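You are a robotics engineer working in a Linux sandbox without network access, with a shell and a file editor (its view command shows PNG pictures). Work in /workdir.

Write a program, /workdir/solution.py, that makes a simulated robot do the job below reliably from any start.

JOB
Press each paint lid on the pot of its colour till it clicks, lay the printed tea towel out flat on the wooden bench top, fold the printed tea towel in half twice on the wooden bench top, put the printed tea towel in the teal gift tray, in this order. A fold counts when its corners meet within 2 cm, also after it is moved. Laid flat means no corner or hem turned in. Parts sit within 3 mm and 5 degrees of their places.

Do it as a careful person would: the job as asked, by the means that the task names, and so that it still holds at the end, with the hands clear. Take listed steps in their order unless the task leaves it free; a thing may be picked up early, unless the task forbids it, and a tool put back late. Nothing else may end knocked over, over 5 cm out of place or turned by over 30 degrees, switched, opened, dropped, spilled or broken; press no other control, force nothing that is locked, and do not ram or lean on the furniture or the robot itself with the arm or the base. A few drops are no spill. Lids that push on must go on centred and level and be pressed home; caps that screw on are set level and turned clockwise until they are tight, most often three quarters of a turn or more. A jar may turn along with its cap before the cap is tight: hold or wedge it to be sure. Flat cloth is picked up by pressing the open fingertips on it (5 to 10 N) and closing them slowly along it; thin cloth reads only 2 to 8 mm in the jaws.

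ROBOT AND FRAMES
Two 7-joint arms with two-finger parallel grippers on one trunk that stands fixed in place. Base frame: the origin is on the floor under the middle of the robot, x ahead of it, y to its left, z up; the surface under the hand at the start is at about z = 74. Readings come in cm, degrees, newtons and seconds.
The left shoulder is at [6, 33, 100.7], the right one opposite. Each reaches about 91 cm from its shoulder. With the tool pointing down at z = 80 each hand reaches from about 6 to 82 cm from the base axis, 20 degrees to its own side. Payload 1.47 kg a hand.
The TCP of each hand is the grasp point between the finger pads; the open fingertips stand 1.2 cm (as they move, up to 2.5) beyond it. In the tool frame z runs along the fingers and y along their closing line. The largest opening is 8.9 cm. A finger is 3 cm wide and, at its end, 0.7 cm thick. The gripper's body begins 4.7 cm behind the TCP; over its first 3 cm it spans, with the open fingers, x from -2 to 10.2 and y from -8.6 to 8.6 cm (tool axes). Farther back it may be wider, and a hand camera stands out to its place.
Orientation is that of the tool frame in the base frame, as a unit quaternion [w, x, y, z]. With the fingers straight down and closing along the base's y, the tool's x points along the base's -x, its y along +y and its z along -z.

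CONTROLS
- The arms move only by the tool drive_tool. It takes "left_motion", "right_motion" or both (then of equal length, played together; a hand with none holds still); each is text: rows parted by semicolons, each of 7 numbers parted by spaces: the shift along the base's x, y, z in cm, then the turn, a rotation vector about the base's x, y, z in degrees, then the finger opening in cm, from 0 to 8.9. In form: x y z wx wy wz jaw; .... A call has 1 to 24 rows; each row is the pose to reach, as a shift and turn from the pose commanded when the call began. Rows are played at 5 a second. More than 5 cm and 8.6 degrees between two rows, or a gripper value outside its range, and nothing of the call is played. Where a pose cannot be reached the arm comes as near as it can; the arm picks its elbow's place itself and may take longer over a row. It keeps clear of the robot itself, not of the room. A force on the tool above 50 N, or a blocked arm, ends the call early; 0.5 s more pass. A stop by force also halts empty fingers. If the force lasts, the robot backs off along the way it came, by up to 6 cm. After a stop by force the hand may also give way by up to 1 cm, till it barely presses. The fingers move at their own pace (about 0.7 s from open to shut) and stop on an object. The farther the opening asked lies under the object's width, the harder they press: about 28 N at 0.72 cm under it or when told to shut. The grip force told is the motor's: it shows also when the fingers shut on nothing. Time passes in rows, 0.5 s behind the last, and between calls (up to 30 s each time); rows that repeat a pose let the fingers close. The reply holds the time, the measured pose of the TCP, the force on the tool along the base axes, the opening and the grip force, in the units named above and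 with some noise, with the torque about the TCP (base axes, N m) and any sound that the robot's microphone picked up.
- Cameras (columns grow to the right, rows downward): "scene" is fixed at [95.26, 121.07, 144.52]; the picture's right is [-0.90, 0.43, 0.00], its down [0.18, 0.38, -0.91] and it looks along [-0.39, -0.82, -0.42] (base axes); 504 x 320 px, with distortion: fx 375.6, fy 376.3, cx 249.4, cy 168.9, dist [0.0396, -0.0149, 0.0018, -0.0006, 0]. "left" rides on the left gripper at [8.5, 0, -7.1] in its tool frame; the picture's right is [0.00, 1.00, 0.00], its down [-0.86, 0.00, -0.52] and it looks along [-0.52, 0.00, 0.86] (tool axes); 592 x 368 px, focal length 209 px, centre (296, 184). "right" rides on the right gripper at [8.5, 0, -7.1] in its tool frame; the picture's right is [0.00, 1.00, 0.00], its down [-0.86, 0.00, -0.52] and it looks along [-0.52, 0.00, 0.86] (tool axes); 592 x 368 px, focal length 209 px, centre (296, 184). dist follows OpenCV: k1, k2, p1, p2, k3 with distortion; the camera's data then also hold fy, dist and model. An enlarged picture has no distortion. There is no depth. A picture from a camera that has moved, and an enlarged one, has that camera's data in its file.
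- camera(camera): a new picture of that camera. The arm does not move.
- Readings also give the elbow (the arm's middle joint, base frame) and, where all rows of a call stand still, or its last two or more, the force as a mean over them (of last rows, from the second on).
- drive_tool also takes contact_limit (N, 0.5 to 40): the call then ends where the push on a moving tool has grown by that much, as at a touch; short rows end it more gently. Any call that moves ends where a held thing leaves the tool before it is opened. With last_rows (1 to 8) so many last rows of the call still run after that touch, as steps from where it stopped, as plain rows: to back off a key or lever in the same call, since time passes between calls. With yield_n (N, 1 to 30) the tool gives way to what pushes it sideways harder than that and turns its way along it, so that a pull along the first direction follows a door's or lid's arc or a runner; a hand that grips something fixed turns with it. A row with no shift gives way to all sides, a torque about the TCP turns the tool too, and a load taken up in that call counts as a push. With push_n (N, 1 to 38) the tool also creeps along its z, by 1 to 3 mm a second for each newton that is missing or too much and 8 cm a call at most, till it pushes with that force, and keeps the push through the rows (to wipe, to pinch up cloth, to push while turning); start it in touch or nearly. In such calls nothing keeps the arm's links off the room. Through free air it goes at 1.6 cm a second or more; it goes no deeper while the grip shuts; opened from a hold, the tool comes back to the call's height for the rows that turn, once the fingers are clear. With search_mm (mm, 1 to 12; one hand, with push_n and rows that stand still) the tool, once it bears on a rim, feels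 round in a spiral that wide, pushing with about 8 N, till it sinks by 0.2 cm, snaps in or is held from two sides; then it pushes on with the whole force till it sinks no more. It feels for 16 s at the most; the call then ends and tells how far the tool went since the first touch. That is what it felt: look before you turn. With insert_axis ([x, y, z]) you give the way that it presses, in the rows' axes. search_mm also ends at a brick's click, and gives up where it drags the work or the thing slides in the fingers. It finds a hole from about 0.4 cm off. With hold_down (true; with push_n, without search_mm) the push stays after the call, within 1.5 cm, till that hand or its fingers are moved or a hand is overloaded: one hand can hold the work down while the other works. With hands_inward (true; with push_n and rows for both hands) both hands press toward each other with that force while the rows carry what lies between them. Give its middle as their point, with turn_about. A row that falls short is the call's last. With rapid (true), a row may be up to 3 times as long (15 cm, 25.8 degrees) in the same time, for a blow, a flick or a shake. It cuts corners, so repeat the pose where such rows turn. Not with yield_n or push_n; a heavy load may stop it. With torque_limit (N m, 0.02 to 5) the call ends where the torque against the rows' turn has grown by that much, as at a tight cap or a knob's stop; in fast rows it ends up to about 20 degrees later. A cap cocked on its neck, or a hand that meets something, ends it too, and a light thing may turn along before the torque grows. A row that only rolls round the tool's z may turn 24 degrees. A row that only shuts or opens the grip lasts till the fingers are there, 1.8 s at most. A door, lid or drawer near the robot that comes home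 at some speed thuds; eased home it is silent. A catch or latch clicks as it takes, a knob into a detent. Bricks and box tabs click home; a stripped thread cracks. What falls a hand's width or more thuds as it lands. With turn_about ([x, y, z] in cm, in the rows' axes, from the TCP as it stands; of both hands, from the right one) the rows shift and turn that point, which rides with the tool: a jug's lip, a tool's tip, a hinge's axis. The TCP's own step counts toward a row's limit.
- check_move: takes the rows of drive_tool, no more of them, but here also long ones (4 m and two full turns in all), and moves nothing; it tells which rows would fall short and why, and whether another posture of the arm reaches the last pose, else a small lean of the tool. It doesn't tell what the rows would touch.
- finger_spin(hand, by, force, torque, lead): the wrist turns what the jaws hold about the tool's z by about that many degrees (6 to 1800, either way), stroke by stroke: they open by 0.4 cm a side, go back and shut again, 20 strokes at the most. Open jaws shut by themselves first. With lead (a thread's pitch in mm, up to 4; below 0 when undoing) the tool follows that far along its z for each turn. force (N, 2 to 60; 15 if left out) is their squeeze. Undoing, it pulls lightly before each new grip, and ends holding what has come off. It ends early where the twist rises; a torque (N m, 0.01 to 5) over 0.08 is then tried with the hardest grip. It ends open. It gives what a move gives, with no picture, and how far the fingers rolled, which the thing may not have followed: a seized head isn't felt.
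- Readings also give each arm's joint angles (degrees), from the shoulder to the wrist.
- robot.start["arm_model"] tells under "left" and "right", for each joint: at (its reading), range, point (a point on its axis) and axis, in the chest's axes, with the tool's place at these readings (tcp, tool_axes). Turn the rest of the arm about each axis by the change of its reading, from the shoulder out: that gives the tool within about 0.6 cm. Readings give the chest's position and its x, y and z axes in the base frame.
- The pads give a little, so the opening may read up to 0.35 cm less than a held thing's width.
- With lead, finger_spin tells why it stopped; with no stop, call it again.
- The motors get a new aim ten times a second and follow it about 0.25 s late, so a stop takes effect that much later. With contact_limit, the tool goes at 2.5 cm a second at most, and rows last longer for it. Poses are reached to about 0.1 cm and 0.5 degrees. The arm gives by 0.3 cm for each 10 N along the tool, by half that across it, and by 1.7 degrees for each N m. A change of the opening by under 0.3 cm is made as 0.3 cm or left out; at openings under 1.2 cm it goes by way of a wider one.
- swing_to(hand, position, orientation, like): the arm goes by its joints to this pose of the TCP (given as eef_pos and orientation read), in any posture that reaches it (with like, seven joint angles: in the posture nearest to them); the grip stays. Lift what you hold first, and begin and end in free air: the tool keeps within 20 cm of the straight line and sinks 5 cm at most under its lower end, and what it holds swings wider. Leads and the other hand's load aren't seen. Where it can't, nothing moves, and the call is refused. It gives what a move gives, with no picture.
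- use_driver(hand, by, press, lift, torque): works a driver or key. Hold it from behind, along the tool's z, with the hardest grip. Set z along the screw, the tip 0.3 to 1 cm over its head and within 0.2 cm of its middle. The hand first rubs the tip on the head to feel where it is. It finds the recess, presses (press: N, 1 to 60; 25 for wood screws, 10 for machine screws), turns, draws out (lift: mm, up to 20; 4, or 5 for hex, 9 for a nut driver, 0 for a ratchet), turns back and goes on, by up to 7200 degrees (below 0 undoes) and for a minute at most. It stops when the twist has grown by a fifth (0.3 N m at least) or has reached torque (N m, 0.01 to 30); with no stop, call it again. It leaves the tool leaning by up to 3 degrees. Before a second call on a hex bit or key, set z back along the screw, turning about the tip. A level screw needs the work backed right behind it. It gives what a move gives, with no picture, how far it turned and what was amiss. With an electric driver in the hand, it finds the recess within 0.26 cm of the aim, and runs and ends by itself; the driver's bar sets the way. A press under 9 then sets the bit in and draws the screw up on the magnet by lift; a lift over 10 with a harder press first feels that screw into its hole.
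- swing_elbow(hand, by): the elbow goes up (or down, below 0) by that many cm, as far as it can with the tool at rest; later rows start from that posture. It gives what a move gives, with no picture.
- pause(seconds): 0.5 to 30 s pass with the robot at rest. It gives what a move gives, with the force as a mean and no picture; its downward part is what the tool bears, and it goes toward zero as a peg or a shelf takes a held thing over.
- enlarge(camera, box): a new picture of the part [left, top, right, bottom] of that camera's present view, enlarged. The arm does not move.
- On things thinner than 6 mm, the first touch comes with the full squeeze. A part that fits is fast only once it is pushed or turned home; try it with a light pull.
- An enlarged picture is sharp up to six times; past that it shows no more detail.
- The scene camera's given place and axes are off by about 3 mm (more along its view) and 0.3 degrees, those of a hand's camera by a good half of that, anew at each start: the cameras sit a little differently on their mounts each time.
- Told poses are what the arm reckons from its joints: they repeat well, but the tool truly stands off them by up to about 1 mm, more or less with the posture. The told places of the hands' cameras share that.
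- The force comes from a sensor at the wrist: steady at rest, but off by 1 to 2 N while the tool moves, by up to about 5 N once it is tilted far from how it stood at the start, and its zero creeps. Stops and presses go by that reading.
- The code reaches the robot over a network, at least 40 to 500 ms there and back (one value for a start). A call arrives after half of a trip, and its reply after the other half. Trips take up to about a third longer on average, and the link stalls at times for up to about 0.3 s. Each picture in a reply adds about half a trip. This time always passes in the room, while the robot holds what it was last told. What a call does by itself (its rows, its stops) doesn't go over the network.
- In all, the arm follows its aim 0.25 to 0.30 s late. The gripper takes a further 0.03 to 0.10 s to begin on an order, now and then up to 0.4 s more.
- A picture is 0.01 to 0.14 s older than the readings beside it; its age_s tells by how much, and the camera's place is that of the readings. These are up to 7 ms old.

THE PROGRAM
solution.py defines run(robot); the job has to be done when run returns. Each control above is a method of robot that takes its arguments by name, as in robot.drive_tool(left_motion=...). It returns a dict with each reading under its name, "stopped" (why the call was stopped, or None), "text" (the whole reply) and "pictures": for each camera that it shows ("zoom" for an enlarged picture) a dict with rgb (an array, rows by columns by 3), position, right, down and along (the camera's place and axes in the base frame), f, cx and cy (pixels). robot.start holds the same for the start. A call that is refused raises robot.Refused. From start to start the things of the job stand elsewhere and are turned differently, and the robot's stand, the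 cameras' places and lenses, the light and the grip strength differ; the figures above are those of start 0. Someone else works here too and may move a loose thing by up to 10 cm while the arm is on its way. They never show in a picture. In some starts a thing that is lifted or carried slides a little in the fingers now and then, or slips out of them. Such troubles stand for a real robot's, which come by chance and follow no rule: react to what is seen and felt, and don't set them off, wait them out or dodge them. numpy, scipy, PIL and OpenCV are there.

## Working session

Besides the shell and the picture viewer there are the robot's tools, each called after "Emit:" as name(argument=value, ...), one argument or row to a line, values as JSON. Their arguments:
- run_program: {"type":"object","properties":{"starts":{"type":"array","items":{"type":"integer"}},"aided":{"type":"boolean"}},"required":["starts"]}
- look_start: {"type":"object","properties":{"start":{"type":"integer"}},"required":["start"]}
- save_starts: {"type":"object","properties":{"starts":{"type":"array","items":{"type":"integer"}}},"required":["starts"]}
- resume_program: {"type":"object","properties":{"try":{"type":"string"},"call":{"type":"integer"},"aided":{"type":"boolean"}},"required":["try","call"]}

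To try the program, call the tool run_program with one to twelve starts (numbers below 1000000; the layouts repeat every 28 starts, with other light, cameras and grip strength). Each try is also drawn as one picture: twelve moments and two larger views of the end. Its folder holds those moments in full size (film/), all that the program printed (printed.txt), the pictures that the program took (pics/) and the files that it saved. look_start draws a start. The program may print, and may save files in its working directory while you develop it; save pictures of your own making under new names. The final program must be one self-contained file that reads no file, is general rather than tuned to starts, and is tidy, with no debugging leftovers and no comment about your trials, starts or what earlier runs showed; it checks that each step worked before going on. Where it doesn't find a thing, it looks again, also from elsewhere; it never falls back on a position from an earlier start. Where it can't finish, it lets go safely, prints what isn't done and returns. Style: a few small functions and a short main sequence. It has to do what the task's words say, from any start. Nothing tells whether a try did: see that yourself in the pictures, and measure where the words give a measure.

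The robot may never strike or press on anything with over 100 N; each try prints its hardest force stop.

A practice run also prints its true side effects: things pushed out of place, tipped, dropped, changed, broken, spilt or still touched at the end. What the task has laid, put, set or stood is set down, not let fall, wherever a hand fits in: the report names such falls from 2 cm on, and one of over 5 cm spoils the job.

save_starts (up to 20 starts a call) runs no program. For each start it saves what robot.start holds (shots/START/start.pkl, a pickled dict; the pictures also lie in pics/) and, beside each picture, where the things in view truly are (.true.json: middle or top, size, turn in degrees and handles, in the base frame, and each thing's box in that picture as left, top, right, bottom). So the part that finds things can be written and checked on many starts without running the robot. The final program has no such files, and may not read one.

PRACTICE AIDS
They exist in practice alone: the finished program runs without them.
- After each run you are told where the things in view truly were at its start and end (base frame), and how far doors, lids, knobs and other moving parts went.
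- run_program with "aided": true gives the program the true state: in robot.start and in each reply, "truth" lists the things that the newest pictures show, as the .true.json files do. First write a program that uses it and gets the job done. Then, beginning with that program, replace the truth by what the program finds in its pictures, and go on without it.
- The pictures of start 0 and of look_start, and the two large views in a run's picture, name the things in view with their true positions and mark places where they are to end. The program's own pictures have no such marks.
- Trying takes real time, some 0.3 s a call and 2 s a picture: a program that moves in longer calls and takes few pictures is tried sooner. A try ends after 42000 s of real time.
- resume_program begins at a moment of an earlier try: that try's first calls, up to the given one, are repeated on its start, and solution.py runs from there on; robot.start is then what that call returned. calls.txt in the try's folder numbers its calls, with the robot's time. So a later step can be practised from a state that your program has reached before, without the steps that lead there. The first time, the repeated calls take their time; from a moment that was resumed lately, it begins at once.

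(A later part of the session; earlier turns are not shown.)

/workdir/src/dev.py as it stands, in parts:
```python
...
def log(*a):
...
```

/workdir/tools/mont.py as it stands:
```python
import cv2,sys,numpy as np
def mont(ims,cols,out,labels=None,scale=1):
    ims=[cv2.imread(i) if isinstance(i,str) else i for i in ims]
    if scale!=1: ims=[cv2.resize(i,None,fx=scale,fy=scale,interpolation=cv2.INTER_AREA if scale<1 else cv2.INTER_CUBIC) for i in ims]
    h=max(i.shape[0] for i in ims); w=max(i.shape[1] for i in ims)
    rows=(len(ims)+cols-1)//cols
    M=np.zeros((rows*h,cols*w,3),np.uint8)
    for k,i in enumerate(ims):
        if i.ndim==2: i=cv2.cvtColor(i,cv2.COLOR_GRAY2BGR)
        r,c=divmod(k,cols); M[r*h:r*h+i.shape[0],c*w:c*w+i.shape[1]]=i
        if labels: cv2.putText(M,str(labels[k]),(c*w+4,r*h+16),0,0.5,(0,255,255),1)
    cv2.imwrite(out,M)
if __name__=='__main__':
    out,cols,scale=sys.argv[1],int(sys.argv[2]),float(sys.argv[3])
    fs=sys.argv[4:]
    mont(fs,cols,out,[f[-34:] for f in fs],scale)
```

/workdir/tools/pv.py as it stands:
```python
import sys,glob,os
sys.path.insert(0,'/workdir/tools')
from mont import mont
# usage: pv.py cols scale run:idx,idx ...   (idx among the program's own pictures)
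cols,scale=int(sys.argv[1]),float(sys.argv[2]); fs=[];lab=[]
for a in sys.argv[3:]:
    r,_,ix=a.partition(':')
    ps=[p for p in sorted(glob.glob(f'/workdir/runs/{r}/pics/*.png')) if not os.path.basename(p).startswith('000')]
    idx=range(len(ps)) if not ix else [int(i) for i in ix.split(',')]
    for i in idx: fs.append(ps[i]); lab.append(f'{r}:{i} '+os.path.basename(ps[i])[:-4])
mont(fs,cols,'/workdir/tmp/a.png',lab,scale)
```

Emit:
run_program(
  starts=[0,2,7,11,18,20,22,23,25,27,15,9],
  aided=true,
)

```text
start 0: the program ran to its end; ended at 176 s after 134 calls; force stops 0; side effects: none; picture: runs/007_start0/film.png
truly, at the start (base frame, cm): red paint lid middle [47.2, -58.1, 74.6], turned -89.0 degrees; yellow paint lid middle [45.0, -41.0, 75.5], turned 146.0 degrees; green paint lid middle [44.1, -49.3, 75.5], turned -155.0 degrees; blue paint lid middle [44.6, -25.8, 74.6], turned 47.0 degrees; orange paint lid middle [33.1, -56.0, 74.6], turned 83.0 degrees; black paint lid middle [31.2, -45.9, 75.3], turned 20.0 degrees; printed tea towel middle [69.3, 38.0, 76.0], its own corners [[74.9, 43.7, 74.1], [67.6, 44.2, 74.1], [71.0, 39.6, 74.8], [73.3, 43.3, 75.2]], 21% lying open; wooden bench top top [67.3, -7.8, 74.0], turned 90.0 degrees; towel tray top [40.1, 30.5, 74.4], turned -89.0 degrees; paint set middle [60.3, -43.8, 76.1], turned -90.0 degrees; lid board middle [41.3, -44.8, 74.4], turned -90.0 degrees; teal gift tray middle [40.1, 30.5, 75.7], turned -89.0 degrees
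truly, at the end (base frame, cm): red paint lid middle [57.4, -39.0, 78.1], turned -84.0 degrees; yellow paint lid middle [57.3, -44.4, 78.0], turned 139.0 degrees; green paint lid middle [57.2, -49.7, 78.1], turned -161.0 degrees; blue paint lid middle [64.5, -39.1, 77.9], turned 55.0 degrees; orange paint lid middle [62.7, -44.5, 78.0], turned 76.0 degrees; black paint lid middle [62.6, -49.9, 78.0], turned 14.0 degrees; printed tea towel middle [69.3, 38.0, 76.0], its own corners [[74.9, 43.7, 74.1], [67.6, 44.2, 74.1], [71.0, 39.6, 74.8], [73.3, 43.3, 75.2]], 21% lying open; wooden bench top top [67.3, -7.8, 74.0], turned 90.0 degrees; towel tray top [40.1, 30.5, 74.4], turned -89.0 degrees; paint set middle [60.0, -44.4, 76.1], turned -91.0 degrees; lid board middle [41.3, -44.8, 74.4], turned -90.0 degrees; teal gift tray middle [40.1, 30.5, 75.7], turned -89.0 degrees

start 2: the program ran to its end; ended at 149 s after 134 calls; force stops 0; side effects: none; picture: runs/007_start2/film.png
truly, at the start (base frame, cm): red paint lid middle [26.0, -60.3, 75.2], turned 143.0 degrees; yellow paint lid middle [38.0, -43.4, 74.6], turned -95.0 degrees; green paint lid middle [26.8, -41.7, 74.6], turned 40.0 degrees; blue paint lid middle [32.7, -57.0, 75.5], turned 116.0 degrees; orange paint lid middle [43.4, -58.9, 75.5], turned -80.0 degrees; black paint lid middle [30.3, -72.3, 74.6], turned 141.0 degrees; printed tea towel middle [63.6, 24.0, 76.0], its own corners [[70.3, 28.4, 74.1], [63.1, 30.4, 74.1], [65.6, 25.1, 74.8], [68.6, 28.4, 75.2]], 21% lying open; wooden bench top top [62.3, -22.8, 74.0], turned 90.0 degrees; towel tray top [36.3, 16.3, 74.4], turned -92.0 degrees; teal gift tray middle [36.3, 16.3, 75.7], turned -92.0 degrees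; lid board middle [36.3, -59.8, 74.4], turned -90.0 degrees; paint set middle [55.3, -58.8, 76.1], turned -90.0 degrees
truly, at the end (base frame, cm): red paint lid middle [52.7, -53.4, 78.1], turned -179.0 degrees; yellow paint lid middle [52.7, -58.8, 78.1], turned -55.0 degrees; green paint lid middle [52.6, -64.2, 78.0], turned 90.0 degrees; blue paint lid middle [59.2, -52.3, 77.9], turned 147.0 degrees; orange paint lid middle [58.1, -58.8, 78.1], turned -36.0 degrees; black paint lid middle [58.0, -64.2, 78.1], turned -177.0 degrees; printed tea towel middle [63.6, 24.0, 76.0], its own corners [[70.3, 28.4, 74.1], [63.1, 30.4, 74.1], [65.6, 25.1, 74.8], [68.6, 28.4, 75.2]], 21% lying open; wooden bench top top [62.3, -22.8, 74.0], turned 90.0 degrees; towel tray top [36.3, 16.3, 74.4], turned -92.0 degrees; paint set middle [55.4, -58.8, 76.1], turned -90.0 degrees; lid board middle [36.3, -59.8, 74.4], turned -90.0 degrees; teal gift tray middle [36.3, 16.3, 75.7], turned -92.0 degrees

start 7: the program ran to its end; ended at 157 s after 145 calls; force stops 0; side effects: none; picture: runs/007_start7/film.png
truly, at the start (base frame, cm): red paint lid middle [56.6, -78.6, 74.6], turned 113.0 degrees; yellow paint lid middle [36.3, -53.1, 74.6], turned 44.0 degrees; green paint lid middle [43.4, -80.9, 74.6], turned 101.0 degrees; blue paint lid middle [45.4, -61.9, 75.5], turned 69.0 degrees; orange paint lid middle [35.4, -60.8, 75.5], turned 28.0 degrees; black paint lid middle [30.8, -71.1, 75.1], turned 17.0 degrees; printed tea towel middle [69.6, 17.8, 76.0], its own corners [[73.3, 24.8, 74.1], [66.1, 23.2, 74.1], [70.7, 19.8, 74.8], [71.8, 24.1, 75.3]], 21% lying open; wooden bench top top [67.3, -27.8, 74.0], turned 90.0 degrees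; towel tray top [42.1, 11.2, 74.4], turned -91.0 degrees; teal gift tray middle [42.1, 11.2, 75.7], turned -91.0 degrees; lid board middle [41.3, -64.8, 74.4], turned -90.0 degrees
truly, at the end (base frame, cm): red paint lid middle [57.3, -58.9, 78.1], turned 110.0 degrees; yellow paint lid middle [57.2, -64.3, 78.0], turned 42.0 degrees; green paint lid middle [57.1, -69.7, 78.1], turned 106.0 degrees; blue paint lid middle [64.2, -58.4, 77.9], turned 78.0 degrees; orange paint lid middle [62.5, -64.4, 78.1], turned 57.0 degrees; black paint lid middle [62.4, -69.8, 78.0], turned 11.0 degrees; printed tea towel middle [69.6, 17.8, 76.0], its own corners [[73.3, 24.8, 74.1], [66.1, 23.2, 74.1], [70.7, 19.8, 74.8], [71.8, 24.1, 75.3]], 21% lying open; wooden bench top top [67.3, -27.8, 74.0], turned 90.0 degrees; towel tray top [42.1, 11.2, 74.4], turned -91.0 degrees; paint set middle [59.9, -64.3, 76.1], turned -91.0 degrees; lid board middle [41.3, -65.2, 74.4], turned -89.0 degrees; teal gift tray middle [42.1, 11.2, 75.7], turned -91.0 degrees

start 11: the program ran to its end; ended at 154 s after 135 calls; force stops 0; side effects: none; picture: runs/007_start11/film.png
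truly, at the start (base frame, cm): red paint lid middle [45.0, -50.0, 75.3], turned 109.0 degrees; yellow paint lid middle [32.1, -60.9, 75.2], turned 73.0 degrees; green paint lid middle [45.7, -72.8, 74.6], turned -126.0 degrees; blue paint lid middle [38.8, -50.3, 75.2], turned -159.0 degrees; orange paint lid middle [37.3, -75.3, 74.6], turned -5.0 degrees; black paint lid middle [37.6, -41.4, 74.6], turned -41.0 degrees; printed tea towel middle [66.5, 24.3, 76.0], its own corners [[72.1, 29.9, 74.1], [64.7, 30.5, 74.1], [68.1, 25.8, 74.8], [70.5, 29.6, 75.3]], 21% lying open; wooden bench top top [67.3, -22.8, 74.0], turned 90.0 degrees; towel tray top [41.7, 15.7, 74.4], turned -90.0 degrees; teal gift tray middle [41.7, 15.7, 75.7], turned -90.0 degrees; lid board middle [42.4, -57.4, 74.4], turned -81.0 degrees
truly, at the end (base frame, cm): red paint lid middle [57.7, -53.5, 78.0], turned -122.0 degrees; yellow paint lid middle [57.7, -58.9, 78.0], turned 107.0 degrees; green paint lid middle [57.8, -64.3, 78.0], turned -88.0 degrees; blue paint lid middle [63.1, -53.5, 78.0], turned -30.0 degrees; orange paint lid middle [63.1, -58.9, 78.1], turned 31.0 degrees; black paint lid middle [64.6, -65.0, 77.9], turned 14.0 degrees; printed tea towel middle [66.5, 24.3, 76.0], its own corners [[72.1, 29.9, 74.1], [64.7, 30.5, 74.1], [68.1, 25.8, 74.8], [70.5, 29.6, 75.3]], 21% lying open; wooden bench top top [67.3, -22.8, 74.0], turned 90.0 degrees; towel tray top [41.7, 15.7, 74.4], turned -90.0 degrees; paint set middle [60.4, -58.9, 76.1], turned -89.0 degrees; lid board middle [42.4, -57.4, 74.4], turned -81.0 degrees; teal gift tray middle [41.7, 15.7, 75.7], turned -90.0 degrees

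start 18: the program ran to its end; ended at 187 s after 145 calls; force stops 0; side effects: none; picture: runs/007_start18/film.png
truly, at the start (base frame, cm): red paint lid middle [53.4, -44.2, 74.6], turned -120.0 degrees; yellow paint lid middle [51.8, -64.5, 75.5], turned -77.0 degrees; green paint lid middle [36.7, -58.8, 75.1], turned 150.0 degrees; blue paint lid middle [39.2, -77.7, 74.6], turned -121.0 degrees; orange paint lid middle [45.3, -69.0, 75.5], turned -90.0 degrees; black paint lid middle [53.3, -81.5, 74.6], turned -90.0 degrees; printed tea towel middle [72.6, 19.2, 76.0], its own corners [[79.5, 23.2, 74.1], [72.5, 25.7, 74.1], [74.6, 20.3, 74.8], [77.9, 23.3, 75.2]], 21% lying open; wooden bench top top [72.3, -27.8, 74.0], turned 90.0 degrees; towel tray top [46.3, 12.8, 74.4], turned -94.0 degrees; teal gift tray middle [46.3, 12.8, 75.7], turned -94.0 degrees; lid board middle [46.3, -64.8, 74.4], turned -90.0 degrees
truly, at the end (base frame, cm): red paint lid middle [64.1, -58.9, 77.9], turned -120.0 degrees; yellow paint lid middle [63.4, -64.5, 78.3], turned -78.0 degrees; green paint lid middle [62.6, -69.7, 78.1], turned 176.0 degrees; blue paint lid middle [67.9, -58.9, 78.1], turned -125.0 degrees; orange paint lid middle [68.0, -64.3, 78.0], turned -90.0 degrees; black paint lid middle [75.9, -70.3, 74.6], turned 1.0 degrees; printed tea towel middle [72.6, 19.2, 76.0], its own corners [[79.5, 23.2, 74.1], [72.5, 25.7, 74.1], [74.6, 20.3, 74.8], [77.9, 23.3, 75.2]], 21% lying open; wooden bench top top [72.3, -27.8, 74.0], turned 90.0 degrees; towel tray top [46.3, 12.8, 74.4], turned -94.0 degrees; paint set middle [65.3, -64.4, 76.1], turned -90.0 degrees; lid board middle [46.4, -64.6, 74.4], turned -91.0 degrees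; teal gift tray middle [46.3, 12.8, 75.7], turned -94.0 degrees

start 20: the program ran to its end; ended at 150 s after 135 calls; force stops 0; side effects: none; picture: runs/007_start20/film.png
truly, at the start (base frame, cm): red paint lid middle [38.6, -46.7, 75.5], turned 157.0 degrees; yellow paint lid middle [27.2, -64.2, 74.6], turned 158.0 degrees; green paint lid middle [45.4, -44.8, 75.3], turned 11.0 degrees; blue paint lid middle [43.3, -54.0, 75.5], turned 9.0 degrees; orange paint lid middle [26.3, -47.2, 75.3], turned -168.0 degrees; black paint lid middle [23.5, -57.1, 74.6], turned -3.0 degrees; printed tea towel middle [62.5, 30.0, 76.0], its own corners [[67.8, 36.0, 74.1], [60.4, 36.1, 74.1], [64.1, 31.7, 74.8], [66.2, 35.6, 75.3]], 21% lying open; wooden bench top top [62.3, -12.8, 74.0], turned 90.0 degrees; towel tray top [34.6, 30.4, 74.4], turned -91.0 degrees; lid board middle [36.3, -49.8, 74.4], turned -90.0 degrees; teal gift tray middle [34.6, 30.4, 75.7], turned -91.0 degrees
truly, at the end (base frame, cm): red paint lid middle [52.8, -43.5, 78.1], turned -160.0 degrees; yellow paint lid middle [52.7, -48.9, 78.1], turned -154.0 degrees; green paint lid middle [53.2, -55.8, 77.9], turned 50.0 degrees; blue paint lid middle [58.1, -43.5, 78.0], turned 57.0 degrees; orange paint lid middle [58.1, -48.9, 78.1], turned -124.0 degrees; black paint lid middle [58.1, -54.3, 78.0], turned 42.0 degrees; printed tea towel middle [62.5, 30.0, 76.0], its own corners [[67.8, 36.0, 74.1], [60.4, 36.1, 74.1], [64.1, 31.7, 74.8], [66.2, 35.6, 75.3]], 21% lying open; wooden bench top top [62.3, -12.8, 74.0], turned 90.0 degrees; towel tray top [34.6, 30.4, 74.4], turned -91.0 degrees; paint set middle [55.4, -48.9, 76.1], turned -90.0 degrees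; lid board middle [36.3, -49.8, 74.4], turned -90.0 degrees; teal gift tray middle [34.6, 30.4, 75.7], turned -91.0 degrees

start 22: the program ran to its end; ended at 173 s after 122 calls; force stops 0; side effects: none; picture: runs/007_start22/film.png
truly, at the start (base frame, cm): red paint lid middle [32.7, -32.3, 74.6], turned -4.0 degrees; yellow paint lid middle [44.1, -52.4, 75.4], turned -175.0 degrees; green paint lid middle [33.9, -39.4, 74.6], turned -77.0 degrees; blue paint lid middle [42.0, -67.6, 74.6], turned 10.0 degrees; orange paint lid middle [49.4, -62.5, 74.6], turned 48.0 degrees; black paint lid middle [31.0, -55.7, 75.5], turned -68.0 degrees; printed tea towel middle [62.6, 34.8, 76.0], its own corners [[69.4, 38.9, 74.1], [62.5, 41.3, 74.1], [64.6, 35.9, 74.8], [67.9, 38.9, 75.3]], 21% lying open; wooden bench top top [62.3, -12.8, 74.0], turned 90.0 degrees; towel tray top [35.1, 28.1, 74.4], turned -94.0 degrees; teal gift tray middle [35.1, 28.1, 75.7], turned -94.0 degrees; lid board middle [34.1, -50.7, 74.4], turned -85.0 degrees; paint set middle [55.3, -48.8, 76.1], turned -90.0 degrees
truly, at the end (base frame, cm): red paint lid middle [51.9, -41.9, 78.1], turned -3.0 degrees; yellow paint lid middle [51.7, -47.3, 78.0], turned 178.0 degrees; green paint lid middle [51.5, -52.7, 78.1], turned -77.0 degrees; blue paint lid middle [57.3, -42.2, 78.1], turned 12.0 degrees; orange paint lid middle [57.1, -47.6, 78.1], turned 39.0 degrees; black paint lid middle [56.9, -53.0, 78.1], turned -75.0 degrees; printed tea towel middle [62.6, 34.8, 76.0], its own corners [[69.4, 38.9, 74.1], [62.5, 41.3, 74.1], [64.6, 35.9, 74.8], [67.9, 38.9, 75.3]], 21% lying open; wooden bench top top [62.3, -12.8, 74.0], turned 90.0 degrees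; towel tray top [35.1, 28.1, 74.4], turned -94.0 degrees; paint set middle [54.4, -47.4, 76.1], turned -92.0 degrees; lid board middle [34.1, -50.7, 74.4], turned -85.0 degrees; teal gift tray middle [35.1, 28.1, 75.7], turned -94.0 degrees

start 23: the program ran to its end; ended at 190 s after 122 calls; force stops 0; side effects: none; picture: runs/007_start23/film.png
truly, at the start (base frame, cm): red paint lid middle [34.1, -30.6, 74.6], turned -122.0 degrees; yellow paint lid middle [61.5, -52.7, 74.6], turned 114.0 degrees; green paint lid middle [35.0, -50.6, 74.6], turned 73.0 degrees; blue paint lid middle [46.6, -18.7, 74.6], turned -142.0 degrees; orange paint lid middle [56.1, -43.9, 75.4], turned -118.0 degrees; black paint lid middle [43.1, -27.7, 74.6], turned 113.0 degrees; printed tea towel middle [73.0, 44.3, 76.0], its own corners [[79.6, 48.8, 74.1], [72.4, 50.7, 74.1], [74.9, 45.4, 74.8], [77.9, 48.8, 75.3]], 21% lying open; wooden bench top top [72.3, -2.8, 74.0], turned 90.0 degrees; towel tray top [46.0, 36.8, 74.4], turned -87.0 degrees; teal gift tray middle [46.0, 36.8, 75.7], turned -87.0 degrees; lid board middle [46.3, -39.8, 74.4], turned -90.0 degrees; paint set middle [65.3, -38.8, 76.1], turned -90.0 degrees
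truly, at the end (base frame, cm): red paint lid middle [64.2, -30.6, 78.1], turned -84.0 degrees; yellow paint lid middle [63.4, -35.9, 78.1], turned 156.0 degrees; green paint lid middle [63.7, -40.1, 77.9], turned 101.0 degrees; blue paint lid middle [69.5, -31.4, 78.0], turned -102.0 degrees; orange paint lid middle [68.7, -36.8, 78.1], turned -93.0 degrees; black paint lid middle [67.8, -42.1, 78.1], turned 156.0 degrees; printed tea towel middle [73.0, 44.3, 76.0], its own corners [[79.6, 48.8, 74.1], [72.4, 50.7, 74.1], [74.9, 45.4, 74.8], [77.9, 48.8, 75.3]], 21% lying open; wooden bench top top [72.3, -2.8, 74.0], turned 90.0 degrees; towel tray top [46.0, 36.8, 74.4], turned -87.0 degrees; paint set middle [66.0, -36.3, 76.1], turned -99.0 degrees; lid board middle [46.3, -39.8, 74.4], turned -90.0 degrees; teal gift tray middle [46.0, 36.8, 75.7], turned -87.0 degrees

start 25: the program ran to its end; ended at 148 s after 122 calls; force stops 0; side effects: none; picture: runs/007_start25/film.png
truly, at the start (base frame, cm): red paint lid middle [54.8, -43.3, 75.5], turned -3.0 degrees; yellow paint lid middle [40.5, -25.8, 74.6], turned -162.0 degrees; green paint lid middle [47.1, -43.0, 75.5], turned 147.0 degrees; blue paint lid middle [49.2, -54.5, 74.6], turned -170.0 degrees; orange paint lid middle [41.4, -56.8, 74.6], turned 84.0 degrees; black paint lid middle [40.8, -46.7, 75.3], turned 82.0 degrees; printed tea towel middle [76.2, 46.7, 76.0], its own corners [[81.1, 53.1, 74.1], [73.6, 52.7, 74.1], [77.7, 48.5, 74.8], [79.5, 52.5, 75.3]], 21% lying open; wooden bench top top [72.3, -2.8, 74.0], turned 90.0 degrees; towel tray top [44.9, 37.5, 74.4], turned -88.0 degrees; lid board middle [46.3, -39.8, 74.4], turned -90.0 degrees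; teal gift tray middle [44.9, 37.5, 75.7], turned -88.0 degrees; paint set middle [65.3, -38.8, 76.1], turned -90.0 degrees
truly, at the end (base frame, cm): red paint lid middle [62.5, -34.8, 78.1], turned -5.0 degrees; yellow paint lid middle [62.6, -40.2, 78.0], turned -163.0 degrees; green paint lid middle [62.8, -45.6, 78.0], turned 144.0 degrees; blue paint lid middle [67.9, -34.7, 78.1], turned -161.0 degrees; orange paint lid middle [68.0, -40.1, 78.0], turned 79.0 degrees; black paint lid middle [68.2, -45.5, 78.0], turned 168.0 degrees; printed tea towel middle [76.2, 46.7, 76.0], its own corners [[81.1, 53.1, 74.1], [73.6, 52.7, 74.1], [77.7, 48.5, 74.8], [79.5, 52.5, 75.3]], 21% lying open; wooden bench top top [72.3, -2.8, 74.0], turned 90.0 degrees; towel tray top [44.9, 37.5, 74.4], turned -88.0 degrees; paint set middle [65.3, -40.2, 76.1], turned -88.0 degrees; lid board middle [46.3, -39.8, 74.4], turned -90.0 degrees; teal gift tray middle [44.9, 37.5, 75.7], turned -88.0 degrees

start 27: the program ran to its end; ended at 186 s after 116 calls; force stops 0; side effects: none; picture: runs/007_start27/film.png
truly, at the start (base frame, cm): red paint lid middle [34.8, -36.2, 74.6], turned -83.0 degrees; yellow paint lid middle [43.3, -57.4, 75.2], turned -153.0 degrees; green paint lid middle [36.7, -56.8, 75.1], turned 102.0 degrees; blue paint lid middle [52.8, -54.6, 75.5], turned 87.0 degrees; orange paint lid middle [52.1, -45.6, 75.5], turned 80.0 degrees; black paint lid middle [66.6, -63.4, 74.6], turned 56.0 degrees; printed tea towel middle [75.0, 35.4, 76.0], its own corners [[80.6, 41.1, 74.1], [73.2, 41.6, 74.1], [76.7, 36.9, 74.8], [79.0, 40.8, 75.2]], 21% lying open; wooden bench top top [72.3, -12.8, 74.0], turned 90.0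 degrees; towel tray top [45.1, 26.6, 74.4], turned -93.0 degrees; lid board middle [46.3, -49.8, 74.4], turned -90.0 degrees; paint set middle [65.3, -48.8, 76.1], turned -90.0 degrees; teal gift tray middle [45.1, 26.6, 75.7], turned -93.0 degrees
truly, at the end (base frame, cm): red paint lid middle [63.3, -42.2, 78.0], turned -37.0 degrees; yellow paint lid middle [55.1, -52.3, 75.5], turned -72.0 degrees; green paint lid middle [62.5, -53.0, 78.0], turned -125.0 degrees; blue paint lid middle [68.7, -42.5, 78.0], turned 123.0 degrees; orange paint lid middle [68.3, -47.9, 78.0], turned 116.0 degrees; black paint lid middle [67.9, -53.3, 78.1], turned 101.0 degrees; printed tea towel middle [75.0, 35.4, 76.0], its own corners [[80.6, 41.1, 74.1], [73.2, 41.6, 74.1], [76.7, 36.9, 74.8], [79.0, 40.8, 75.2]], 21% lying open; wooden bench top top [72.3, -12.8, 74.0], turned 90.0 degrees; towel tray top [45.1, 26.6, 74.4], turned -93.0 degrees; paint set middle [65.6, -47.7, 76.1], turned -94.0 degrees; lid board middle [46.3, -49.8, 74.4], turned -90.0 degrees; teal gift tray middle [45.1, 26.6, 75.7], turned -93.0 degrees

start 15: the program ran to its end; ended at 131 s after 116 calls; force stops 0; side effects: none; picture: runs/007_start15/film.png
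truly, at the start (base frame, cm): red paint lid middle [41.8, -10.6, 74.6], turned 68.0 degrees; yellow paint lid middle [41.8, -30.1, 75.5], turned 25.0 degrees; green paint lid middle [31.5, -47.5, 74.6], turned 105.0 degrees; blue paint lid middle [47.7, -38.9, 75.5], turned -3.0 degrees; orange paint lid middle [42.6, -49.3, 74.6], turned 27.0 degrees; black paint lid middle [29.0, -29.9, 74.6], turned 145.0 degrees; printed tea towel middle [70.9, 49.1, 76.0], its own corners [[76.7, 54.5, 74.1], [69.4, 55.4, 74.1], [72.6, 50.6, 74.8], [75.1, 54.3, 75.3]], 21% lying open; wooden bench top top [67.3, 2.2, 74.0], turned 90.0 degrees; towel tray top [41.3, 42.2, 74.4], turned -91.0 degrees; teal gift tray middle [41.3, 42.2, 75.7], turned -91.0 degrees; lid board middle [40.6, -34.2, 74.4], turned -94.0 degrees; paint set middle [60.3, -33.8, 76.1], turned -90.0 degrees
truly, at the end (base frame, cm): red paint lid middle [60.4, -28.2, 77.9], turned 83.0 degrees; yellow paint lid middle [59.2, -34.0, 78.0], turned 22.0 degrees; green paint lid middle [59.5, -39.4, 78.1], turned 109.0 degrees; blue paint lid middle [53.8, -35.2, 74.6], turned -7.0 degrees; orange paint lid middle [63.5, -34.8, 77.9], turned 24.0 degrees; black paint lid middle [64.9, -39.0, 78.0], turned 142.0 degrees; printed tea towel middle [70.9, 49.1, 76.0], its own corners [[76.7, 54.5, 74.1], [69.4, 55.4, 74.1], [72.6, 50.6, 74.8], [75.1, 54.3, 75.3]], 21% lying open; wooden bench top top [67.3, 2.2, 74.0], turned 90.0 degrees; towel tray top [41.3, 42.2, 74.4], turned -91.0 degrees; paint set middle [61.9, -33.8, 76.1], turned -87.0 degrees; lid board middle [40.6, -34.2, 74.4], turned -94.0 degrees; teal gift tray middle [41.3, 42.2, 75.7], turned -91.0 degrees

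start 9: the program ran to its end; ended at 206 s after 123 calls; force stops 0; side effects: none; picture: runs/007_start9/film.png
truly, at the start (base frame, cm): red paint lid middle [44.3, -63.0, 75.5], turned 71.0 degrees; yellow paint lid middle [48.0, -39.2, 74.6], turned 84.0 degrees; green paint lid middle [23.8, -69.1, 74.6], turned 23.0 degrees; blue paint lid middle [40.3, -48.4, 74.6], turned 20.0 degrees; orange paint lid middle [41.6, -76.2, 74.6], turned -25.0 degrees; black paint lid middle [32.9, -72.7, 74.6], turned 174.0 degrees; printed tea towel middle [63.1, 25.1, 76.0], its own corners [[66.6, 32.2, 74.1], [59.4, 30.4, 74.1], [64.2, 27.1, 74.8], [65.2, 31.4, 75.3]], 21% lying open; wooden bench top top [62.3, -22.8, 74.0], turned 90.0 degrees; towel tray top [35.2, 19.1, 74.4], turned -90.0 degrees; teal gift tray middle [35.2, 19.1, 75.7], turned -90.0 degrees; lid board middle [36.3, -59.8, 74.4], turned -90.0 degrees
truly, at the end (base frame, cm): red paint lid middle [52.7, -53.0, 78.4], turned 128.0 degrees; yellow paint lid middle [53.2, -58.8, 78.0], turned 132.0 degrees; green paint lid middle [54.0, -64.2, 78.0], turned 71.0 degrees; blue paint lid middle [57.7, -52.6, 78.1], turned 70.0 degrees; orange paint lid middle [58.6, -58.0, 78.1], turned 28.0 degrees; black paint lid middle [59.4, -63.4, 78.1], turned -139.0 degrees; printed tea towel middle [63.1, 25.1, 76.0], its own corners [[66.6, 32.2, 74.1], [59.4, 30.4, 74.1], [64.2, 27.1, 74.8], [65.2, 31.4, 75.3]], 21% lying open; wooden bench top top [62.3, -22.8, 74.0], turned 90.0 degrees; towel tray top [35.2, 19.1, 74.4], turned -90.0 degrees; paint set middle [55.9, -58.4, 76.1], turned -81.0 degrees; lid board middle [36.3, -59.8, 74.4], turned -90.0 degrees; teal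 gift tray middle [35.2, 19.1, 75.7], turned -90.0 degrees
```

```bash
cd /workdir && sed -n 1,45p runs/007_start2/log.txt | cut -c1-330; echo; grep -A1 "^PRESS " runs/007_start15/log.txt | cut -c1-420 | head -12
```

```text
#1 [6] t=2.2  l n=7 [34.98, 34.96, 104.97, 9.98, 0.02, -0.23] F[-0.2, 0.0, -0.1] w8.89 j7=-160 | r n=7 [37.96, -46.08, 109.96, 340.08, -0.07, 0.25] F[0.1, -0.1, 0.0] w8.89 j7=-151 |   
#2 [7] PIC 0 right [[70.3, 28.4, 74.1], [63.1, 30.4, 74.1], [65.6, 25.1, 74.8], [68.6, 28.4, 75.2]] 0.21 80.3
OVER1
#3 [21] t=7.3  r n=21 [55.01, -45.96, 108.05, 179.89, 0.0, 0.0] F[-0.1, 0.1, 0.2] w8.89 j7=-21 |   
#4 [22] PIC 1 right [[70.3, 28.4, 74.1], [63.1, 30.4, 74.1], [65.6, 25.1, 74.8], [68.6, 28.4, 75.2]] 0.21 80.3
#5 [24] PIC 2 right [116, 0, 476, 224] [[70.3, 28.4, 74.1], [63.1, 30.4, 74.1], [65.6, 25.1, 74.8], [68.6, 28.4, 75.2]] 0.21 80.3
OVER2
room 1.0
#6 [32] t=11.0  r n=9 [37.44, -72.21, 86.07, 180.11, -0.23, 0.34] F[-0.3, 0.2, 0.0] w8.89 j7=-67 |   
#7 [34] PIC 3 right [[70.3, 28.4, 74.1], [63.1, 30.4, 74.1], [65.6, 25.1, 74.8], [68.6, 28.4, 75.2]] 0.21 80.3
#8 [35] PIC 4 right [232, 164, 361, 244] [[70.3, 28.4, 74.1], [63.1, 30.4, 74.1], [65.6, 25.1, 74.8], [68.6, 28.4, 75.2]] 0.21 80.3
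LIDTOP black {'name': 'black paint lid', 'centre': [30.3, -72.3, 74.6], 'size': [4.1, 4.1, 1.2], 'yaw': 141.0, 'tilt': 0, 'foot_top_z': [74.0, 75.2]}
#9 [39] t=12.7  r n=2 [30.17, -72.27, 80.58, 179.66, 0.23, -0.0] F[-0.3, -0.2, 0.2] w6.01 j7=-75 |   
#10 [40] PIC 5 right [[70.3, 28.4, 74.1], [63.1, 30.4, 74.1], [65.6, 25.1, 74.8], [68.6, 28.4, 75.2]] 0.21 80.3
#11 [41] PIC 6 right [220, 127, 372, 221] [[70.3, 28.4, 74.1], [63.1, 30.4, 74.1], [65.6, 25.1, 74.8], [68.6, 28.4, 75.2]] 0.21 80.3
LIDHOVER black {'name': 'black paint lid', 'centre': [30.3, -72.3, 74.6], 'size': [4.1, 4.1, 1.2], 'yaw': 141.0, 'tilt': 0, 'foot_top_z': [74.0, 75.2]}
#12 [46] t=15.1  r n=2 [30.24, -72.4, 76.06, 180.23, -0.34, -0.23] F[-0.3, 0.0, 0.1] w6.01 j7=-82 |   
#13 [49] t=16.5  r n=1 [30.34, -72.32, 74.25, 180.23, -0.0, 0.11] F[0.0, -0.4, 0.2] w6.01 j7=-84 | {'contact_limit': 5}  
#14 [53] t=18.2  r n=1 [30.34, -72.33, 74.26, 180.23, -0.0, 0.11] F[-0.1, 0.2, 2.8] w4.02 j7=-84 |   
#15 [61] t=20.6  r n=5 [30.29, -72.22, 84.91, 179.66, 0.34, -0.12] F[0.0, 0.3, -0.1] w4.02 j7=-69 |   
#16 [67] t=22.7  r n=7 [58.0, -64.31, 85.4, 225.03, -0.26, 0.02] F[-0.1, -0.3, -0.5] w4.02 j7=-91 |   
#17 [69] PIC 7 right [[70.3, 28.4, 74.1], [63.1, 30.4, 74.1], [65.6, 25.1, 74.8], [68.6, 28.4, 75.2]] 0.21 80.3
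#18 [70] PIC 8 right [176, 125, 416, 274] [[70.3, 28.4, 74.1], [63.1, 30.4, 74.1], [65.6, 25.1, 74.8], [68.6, 28.4, 75.2]] 0.21 80.3
POT black [58.0, -64.2] {'name': 'paint set', 'centre': [55.3, -58.8, 76.1], 'size': [16.4, 11.0, 4.2], 'yaw': -90.0, 'tilt': 0, 'foot_top_z': [74.0, 78.2]} {'name': 'black paint lid', 'centre': [58.0, -64.2, 85.8], 'size': [4.1, 4.1, 1.2], 'yaw': -174.0, 'tilt': 0, 'foot_top_z': [85.2, 86.4]}
#19 [74] t=24.4  r n=3 [57.93, -64.3, 78.85, 225.18, 0.0, 0.0] F[-0.2, -0.4, 0.0] w4.02 j7=-93 |   
PRESS black off [-0.07, -0.07] inhand [0.0, 0.11, 0.4] plain
#20 [79] t=25.7  r n=3 [57.97, -64.34, 78.4, 225.18, 0.17, 0.19] F[-1.9, 0.8, 4.9] w4.02 j7=-93 | {'push_n': 6}  
#21 [84] t=27.0  r n=3 [57.97, -64.31, 77.9, 225.28, -0.07, 0.47] F[-5.8, 4.2, 14.4] w4.02 j7=-93 | {'push_n': 20}  
#22 [89] t=28.3  r n=3 [58.11, -64.24, 76.62, 225.18, 0.36, 0.03] F[-7.0, 5.4, 19.2] w3.98 j7=-94 | {'push_n': 36}  
23]
left_ft_torque: [-0.02, 0.05, 0.0]
left_width: 8.89
left_finger_force: 0.0
left_joint angles: [23.0, -39.5, -18.4, 131.4, -11.5, 86.7, -160.8]
left_elbow: [-7.0, 40.3, 126.5]
right_eef_pos: [58.09, -64.24, 79.07]
right_orientation: [0.001, 0.923, 0.384, 0.003]
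right_wrist_force: [-7.0, 5.4, 19.2]
right_mean force: [-6.47, 4.99, 16.8]
right_ft_torque: [0.11, 0.07, 0.0]
right_width: 3.98
right_finger_force: 25.2
right_joint angles: [-3.7, 44.1, -34.5, 91.9, 29.8, 53.1, -94.1]
right_elbow: [29.29, -37.52, 118.67]
right joints allow a turn about the tool's z of: [280.0, -130.0]

PRESS black off [-0.0, -0.45] inhand [-0.03, 0.05, 0.5] search
#20 [85] t=29.1  r n=3 [63.07, -39.24, 75.98, 180.23, 0.11, 0.0] F[-1.8, 0.3, 3.0] w3.92 j7=-10 | {'push_n': 36, 'search_mm': 4} stopped in row 3 (right hand): it sank and bears again, or is held from two sides; the commanded pose is now the measured one ['the right tool went since the first touch: [-0.08, 0.46, -2.34]', 'heard: snap']
--
PRESS orange off [0.15, -0.0] inhand [0.11, 0.09, 0.32] search
#39 [154] t=50.6  r n=3 [62.87, -33.86, 76.0, 180.23, 0.0, 0.0] F[-0.5, 0.9, 2.3] w4.00 j7=-3 | {'push_n': 36, 'search_mm': 4} stopped in row 3 (right hand): it sank and bears again, or is held from two sides; the commanded pose is now the measured one ['the right tool went since the first touch: [-0.08, 0.01, -2.04]']
--
PRESS green off [-0.1, 0.0] inhand [0.05, 0.02, 0.35] search
#71 [276] t=86.1  r n=3 [59.55, -38.84, 77.76, 179.66, 0.34, -0.12] F[0.5, 1.3, 5.7] w4.00 j7=-8 | {'push_n': 36, 'search_mm': 4}  ['the right tool went since the first touch: [0.62, 0.76, 0.0]']
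--
PRESS yellow off [0.0, -0.2] inhand [-0.03, 0.09, 0.46] search
#90 [347] t=106.5  r n=3 [59.48, -33.45, 75.99, 181.95, 0.46, 0.12] F[-2.2, 1.7, 3.3] w3.96 j7=-3 | {'push_n': 36, 'search_mm': 4} stopped in row 3 (right hand): it sank and bears again, or is held from two sides; the commanded pose is now the measured one ['the right tool went since the first touch: [-0.03, 0.24, -2.44]', 'heard: snap']
--
```

```bash
cd /workdir && python3 tools/pv.py 3 0.9 007_start2:0,1,2,3,4,5,6,7,8,9,10,52
```

```text
(no output)
```

View /workdir/tmp/a.png

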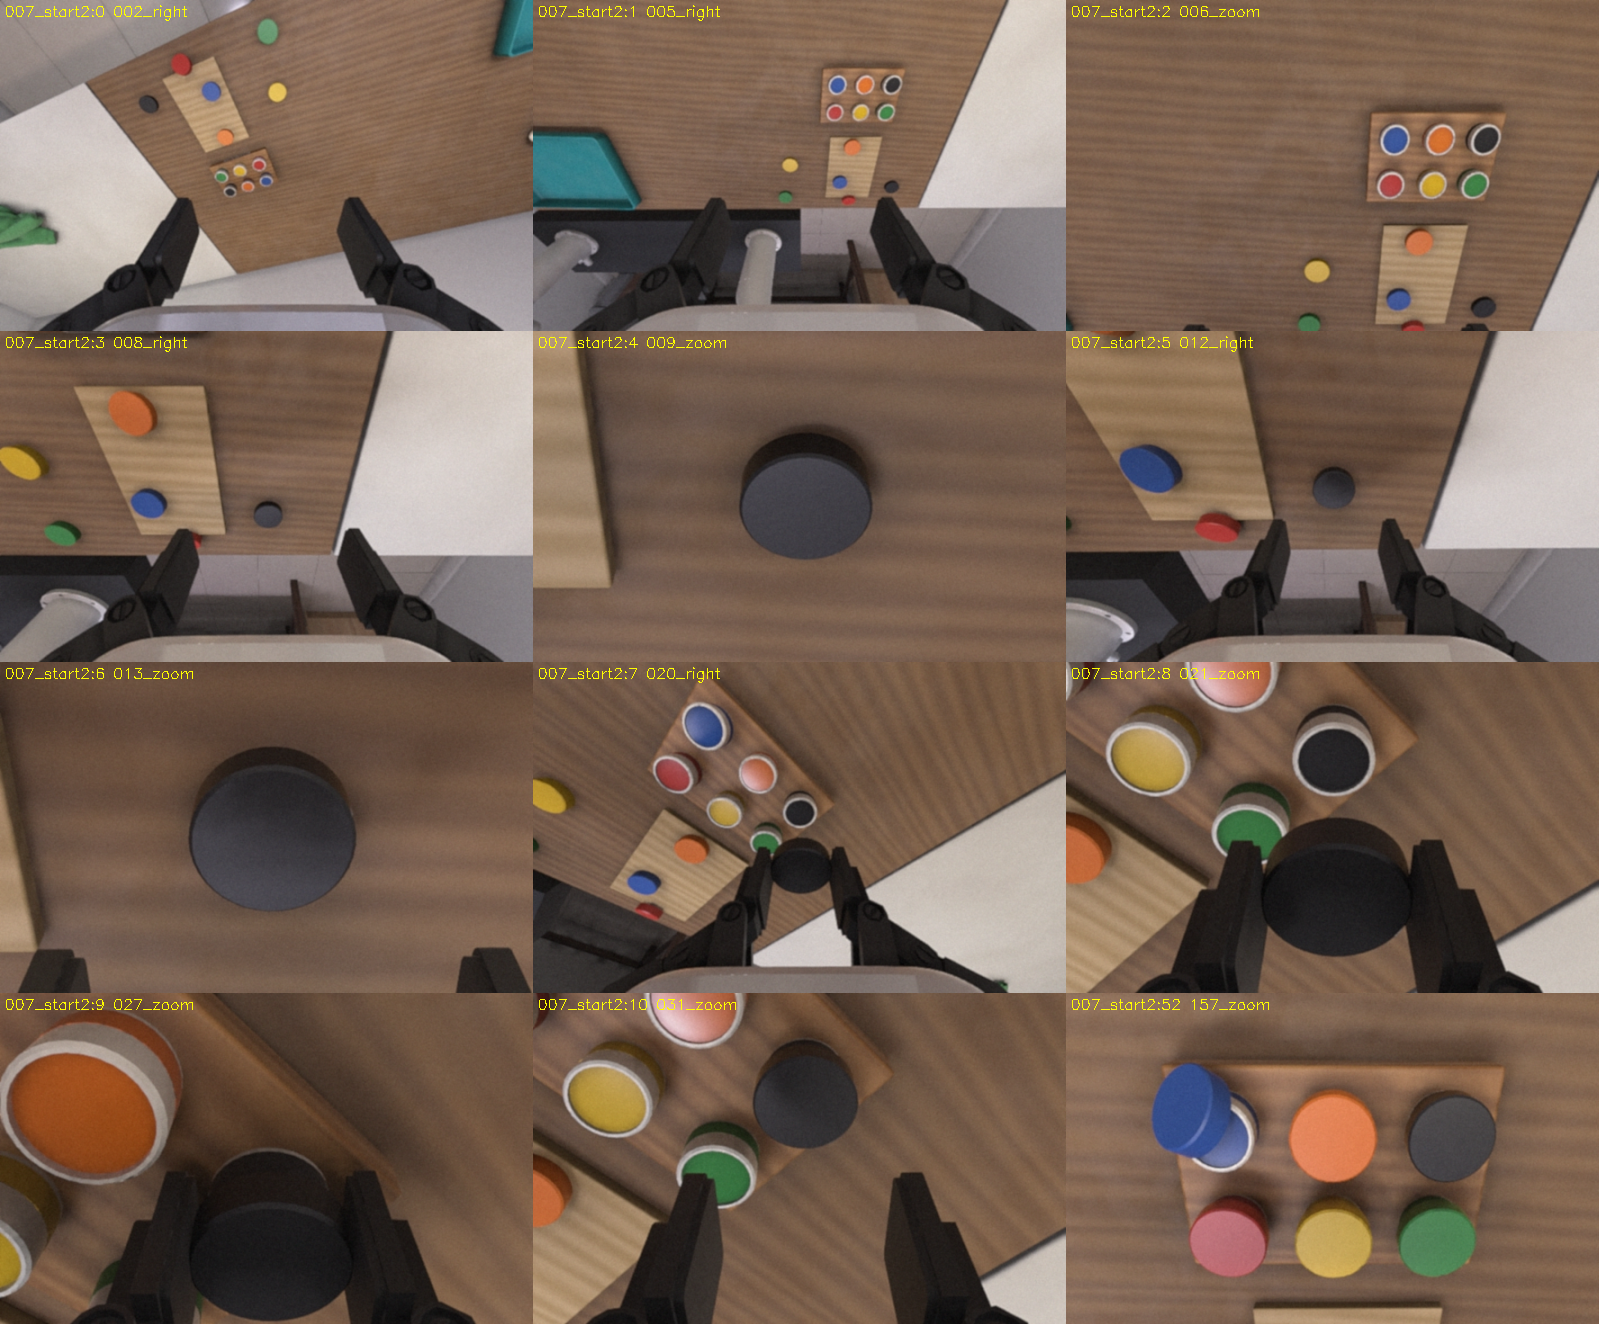

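```bash
cd /workdir && cat > tmp/t.py <<'EOF'
import glob,re,ast,numpy as np
for d in sorted(glob.glob('runs/007_*'),key=lambda d:int(d.split('start')[-1])):
    L=open(d+'/log.txt').read().split('\n')
    for i,l in enumerate(L):
        if l.startswith(('MOVED','NOT IN','Trace')): print(d[-7:],l[:100])
        if l.startswith('PRESS '):
            out=[]
            j=i+1
            while L[j].startswith('#') and 'PIC' not in L[j]:
                m=re.search(r'n=\d+ (\[.*?\]) F(\[.*?\]) w(\S+)',L[j]); p=eval(m.group(1)); F=eval(m.group(2))
                out.append('z%.1f F%.0f/%.0f%s'%(p[2],F[2],np.hypot(*F[:2]),' '+re.search(r"heard: (\w+)",L[j]).group(1).upper() if 'heard' in L[j] else '')); j+=1
            while not L[j].startswith('LEFT'): j+=1
            ds=re.findall(r'\{.*?\}',L[j]); lid=eval(ds[0])
            off=eval(re.search(r'off (\[.*?\])',l).group(1))
            if 'plain' in l or np.hypot(*off)<0.25: print(d.split('start')[-1],l.split()[1][:3],'%.2f'%np.hypot(*off),l.split()[-1][0],' | '.join(out),'=>',lid['centre'][2],lid['tilt'])
EOF
python3 tmp/t.py; grep -h "heard" runs/007_*/log.txt | grep -o "heard: [a-z ,]*" | sort | uniq -c;  grep -h -o "stopped in row [0-9]* (right hand): [^;]*" runs/007_*/log.txt | sed 's/row [0-9]*//' | sort | uniq -c
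```

```text
0 bla 0.00 p z78.0 F0/0 | z77.6 F16/9 SNAP | z76.7 F22/5 => 78.0 0
0 ora 0.10 p z78.0 F1/1 | z77.5 F18/7 | z76.4 F21/5 SNAP => 78.0 0
0 blu 0.20 p z78.3 F5/2 | z77.9 F16/5 | z77.4 F27/6 => 78.3 26
0 gre 0.30 p z78.3 F5/1 | z78.0 F17/4 | z77.1 F25/5 => 78.1 0
0 yel 0.45 p z78.4 F5/1 | z77.9 F15/4 | z76.7 F20/2 SNAP => 78.0 0
0 red 0.15 p z78.5 F6/2 | z78.2 F16/4 | z77.7 F34/12 => 78.1 0
2 bla 0.10 p z78.4 F5/2 | z77.9 F14/7 | z76.6 F19/9 => 78.1 0
2 ora 0.20 p z78.5 F7/2 | z78.2 F17/6 | z77.1 F24/11 => 78.1 0
2 blu 0.30 p z78.4 F6/0 | z77.9 F17/6 | z77.0 F24/9 => 77.9 48
2 gre 0.45 p z78.5 F5/2 | z77.7 F8/2 | z77.0 F24/7 SNAP => 78.0 0
2 yel 0.16 p z78.2 F3/1 | z77.7 F15/6 | z76.0 F14/5 => 78.1 0
2 red 0.00 p z78.1 F0/0 | z77.5 F18/8 | z76.4 F21/9 => 78.1 0
7 bla 0.20 p z78.5 F3/2 | z78.1 F16/6 | z76.6 F19/8 SNAP => 78.0 0
7 ora 0.30 p z78.3 F5/3 | z77.9 F15/5 | z77.6 F30/12 => 78.4 21
7 blu 0.45 p z78.5 F6/2 | z78.1 F14/4 | z77.0 F18/2 => 77.9 48
7 gre 0.15 p z78.2 F4/1 | z77.5 F14/6 | z76.3 F18/5 SNAP => 78.0 0
7 yel 0.00 p z78.3 F5/3 | z77.6 F10/8 SNAP | z76.7 F20/8 => 78.0 0
7 red 0.10 p z78.2 F4/2 | z77.8 F15/6 | z77.6 F35/19 => 78.1 0
9 bla 0.16 s z76.0 F5/4 => 78.1 0
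9 ora 0.00 s z77.7 F12/7 => 78.1 0
9 blu 0.11 s z77.6 F7/5 => 78.1 0
9 gre 0.19 s z76.0 F3/3 SNAP => 78.0 0
11 bla 0.30 p z78.4 F7/2 | z78.2 F17/5 | z78.2 F34/12 => 77.9 46
11 ora 0.45 p z78.3 F5/0 | z78.0 F18/8 | z76.9 F22/10 => 78.4 19
11 blu 0.16 p z78.1 F1/3 | z77.7 F18/6 | z76.8 F25/10 SNAP => 78.0 0
11 gre 0.00 p z77.9 F0/0 | z77.6 F18/9 SNAP | z76.3 F22/10 => 78.0 0
11 yel 0.10 p z78.1 F2/1 | z77.4 F9/6 SNAP | z76.3 F18/10 => 78.0 0
11 red 0.20 p z78.1 F0/1 | z77.5 F18/11 SNAP | z76.3 F20/10 => 78.0 0
15 ora 0.15 s z76.0 F2/1 => 77.9 46
start15 NOT IN HAND blue [-5.82, -3.41, -10.84]
15 gre 0.10 s z77.8 F6/1 => 78.1 0
15 yel 0.20 s z76.0 F3/3 SNAP => 78.0 0
18 bla 0.45 p z78.2 F3/1 | z77.8 F13/4 | z76.7 F20/3 => 77.9 48
18 ora 0.15 p z77.8 F-0/2 | z77.6 F17/9 SNAP | z76.5 F20/4 => 78.0 0
18 blu 0.00 p z78.3 F4/2 | z77.9 F15/6 | z77.4 F26/10 => 78.1 0
18 gre 0.10 p z78.5 F4/3 | z78.0 F15/9 | z77.9 F34/20 => 78.1 0
18 yel 0.20 p z78.4 F6/1 | z78.0 F14/3 | z77.3 F24/8 => 78.3 26
18 red 0.30 p z78.3 F5/2 | z78.0 F12/1 | z77.0 F19/2 => 77.9 48
20 bla 0.16 p z78.0 F-0/0 | z77.5 F15/7 SNAP | z76.0 F16/7 => 78.0 0
20 ora 0.00 p z78.9 F4/1 | z78.0 F11/5 | z77.0 F21/9 => 78.4 13
20 blu 0.10 p z78.0 F0/2 | z77.5 F17/8 | z76.2 F19/8 SNAP => 78.0 0
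20 gre 0.20 p z79.0 F4/1 | z78.2 F10/2 | z78.1 F36/12 => 77.9 48
20 yel 0.30 p z78.3 F4/2 | z77.9 F17/8 | z76.2 F14/7 => 78.1 0
20 red 0.45 p z78.5 F7/2 | z78.0 F15/6 | z76.8 F17/1 => 78.1 0
22 bla 0.00 s z77.5 F9/6 => 78.1 0
22 ora 0.10 s z77.7 F8/3 => 78.1 0
22 blu 0.20 s z76.0 F4/3 => 78.1 0
22 red 0.15 s z77.6 F7/5 => 78.1 0
23 bla 0.10 s z77.6 F7/7 => 78.1 0
23 ora 0.21 s z77.5 F9/1 => 78.1 0
23 yel 0.15 s z77.7 F8/5 => 78.1 0
23 red 0.00 s z77.7 F7/2 => 78.1 0
25 bla 0.20 s z76.0 F4/4 SNAP => 78.0 0
25 gre 0.15 s z76.0 F4/3 SNAP => 78.0 0
25 yel 0.00 s z76.0 F4/3 SNAP => 78.0 0
25 red 0.10 s z76.0 F4/3 => 78.1 0
27 blu 0.15 s z76.0 F4/3 SNAP => 78.0 0
27 gre 0.00 s z76.0 F4/3 SNAP => 78.0 0
start27 NOT IN HAND yellow [-1.79, -1.73, -9.81]
27 red 0.20 s z76.0 F5/4 SNAP => 78.0 0
      2 heard: pop
     31 heard: snap
      1 heard: snap 
      2 heard: thud
     26 stopped in  (right hand): it sank and bears again, or is held from two sides
      2 stopped in  (right hand): the held thing left the tool
```

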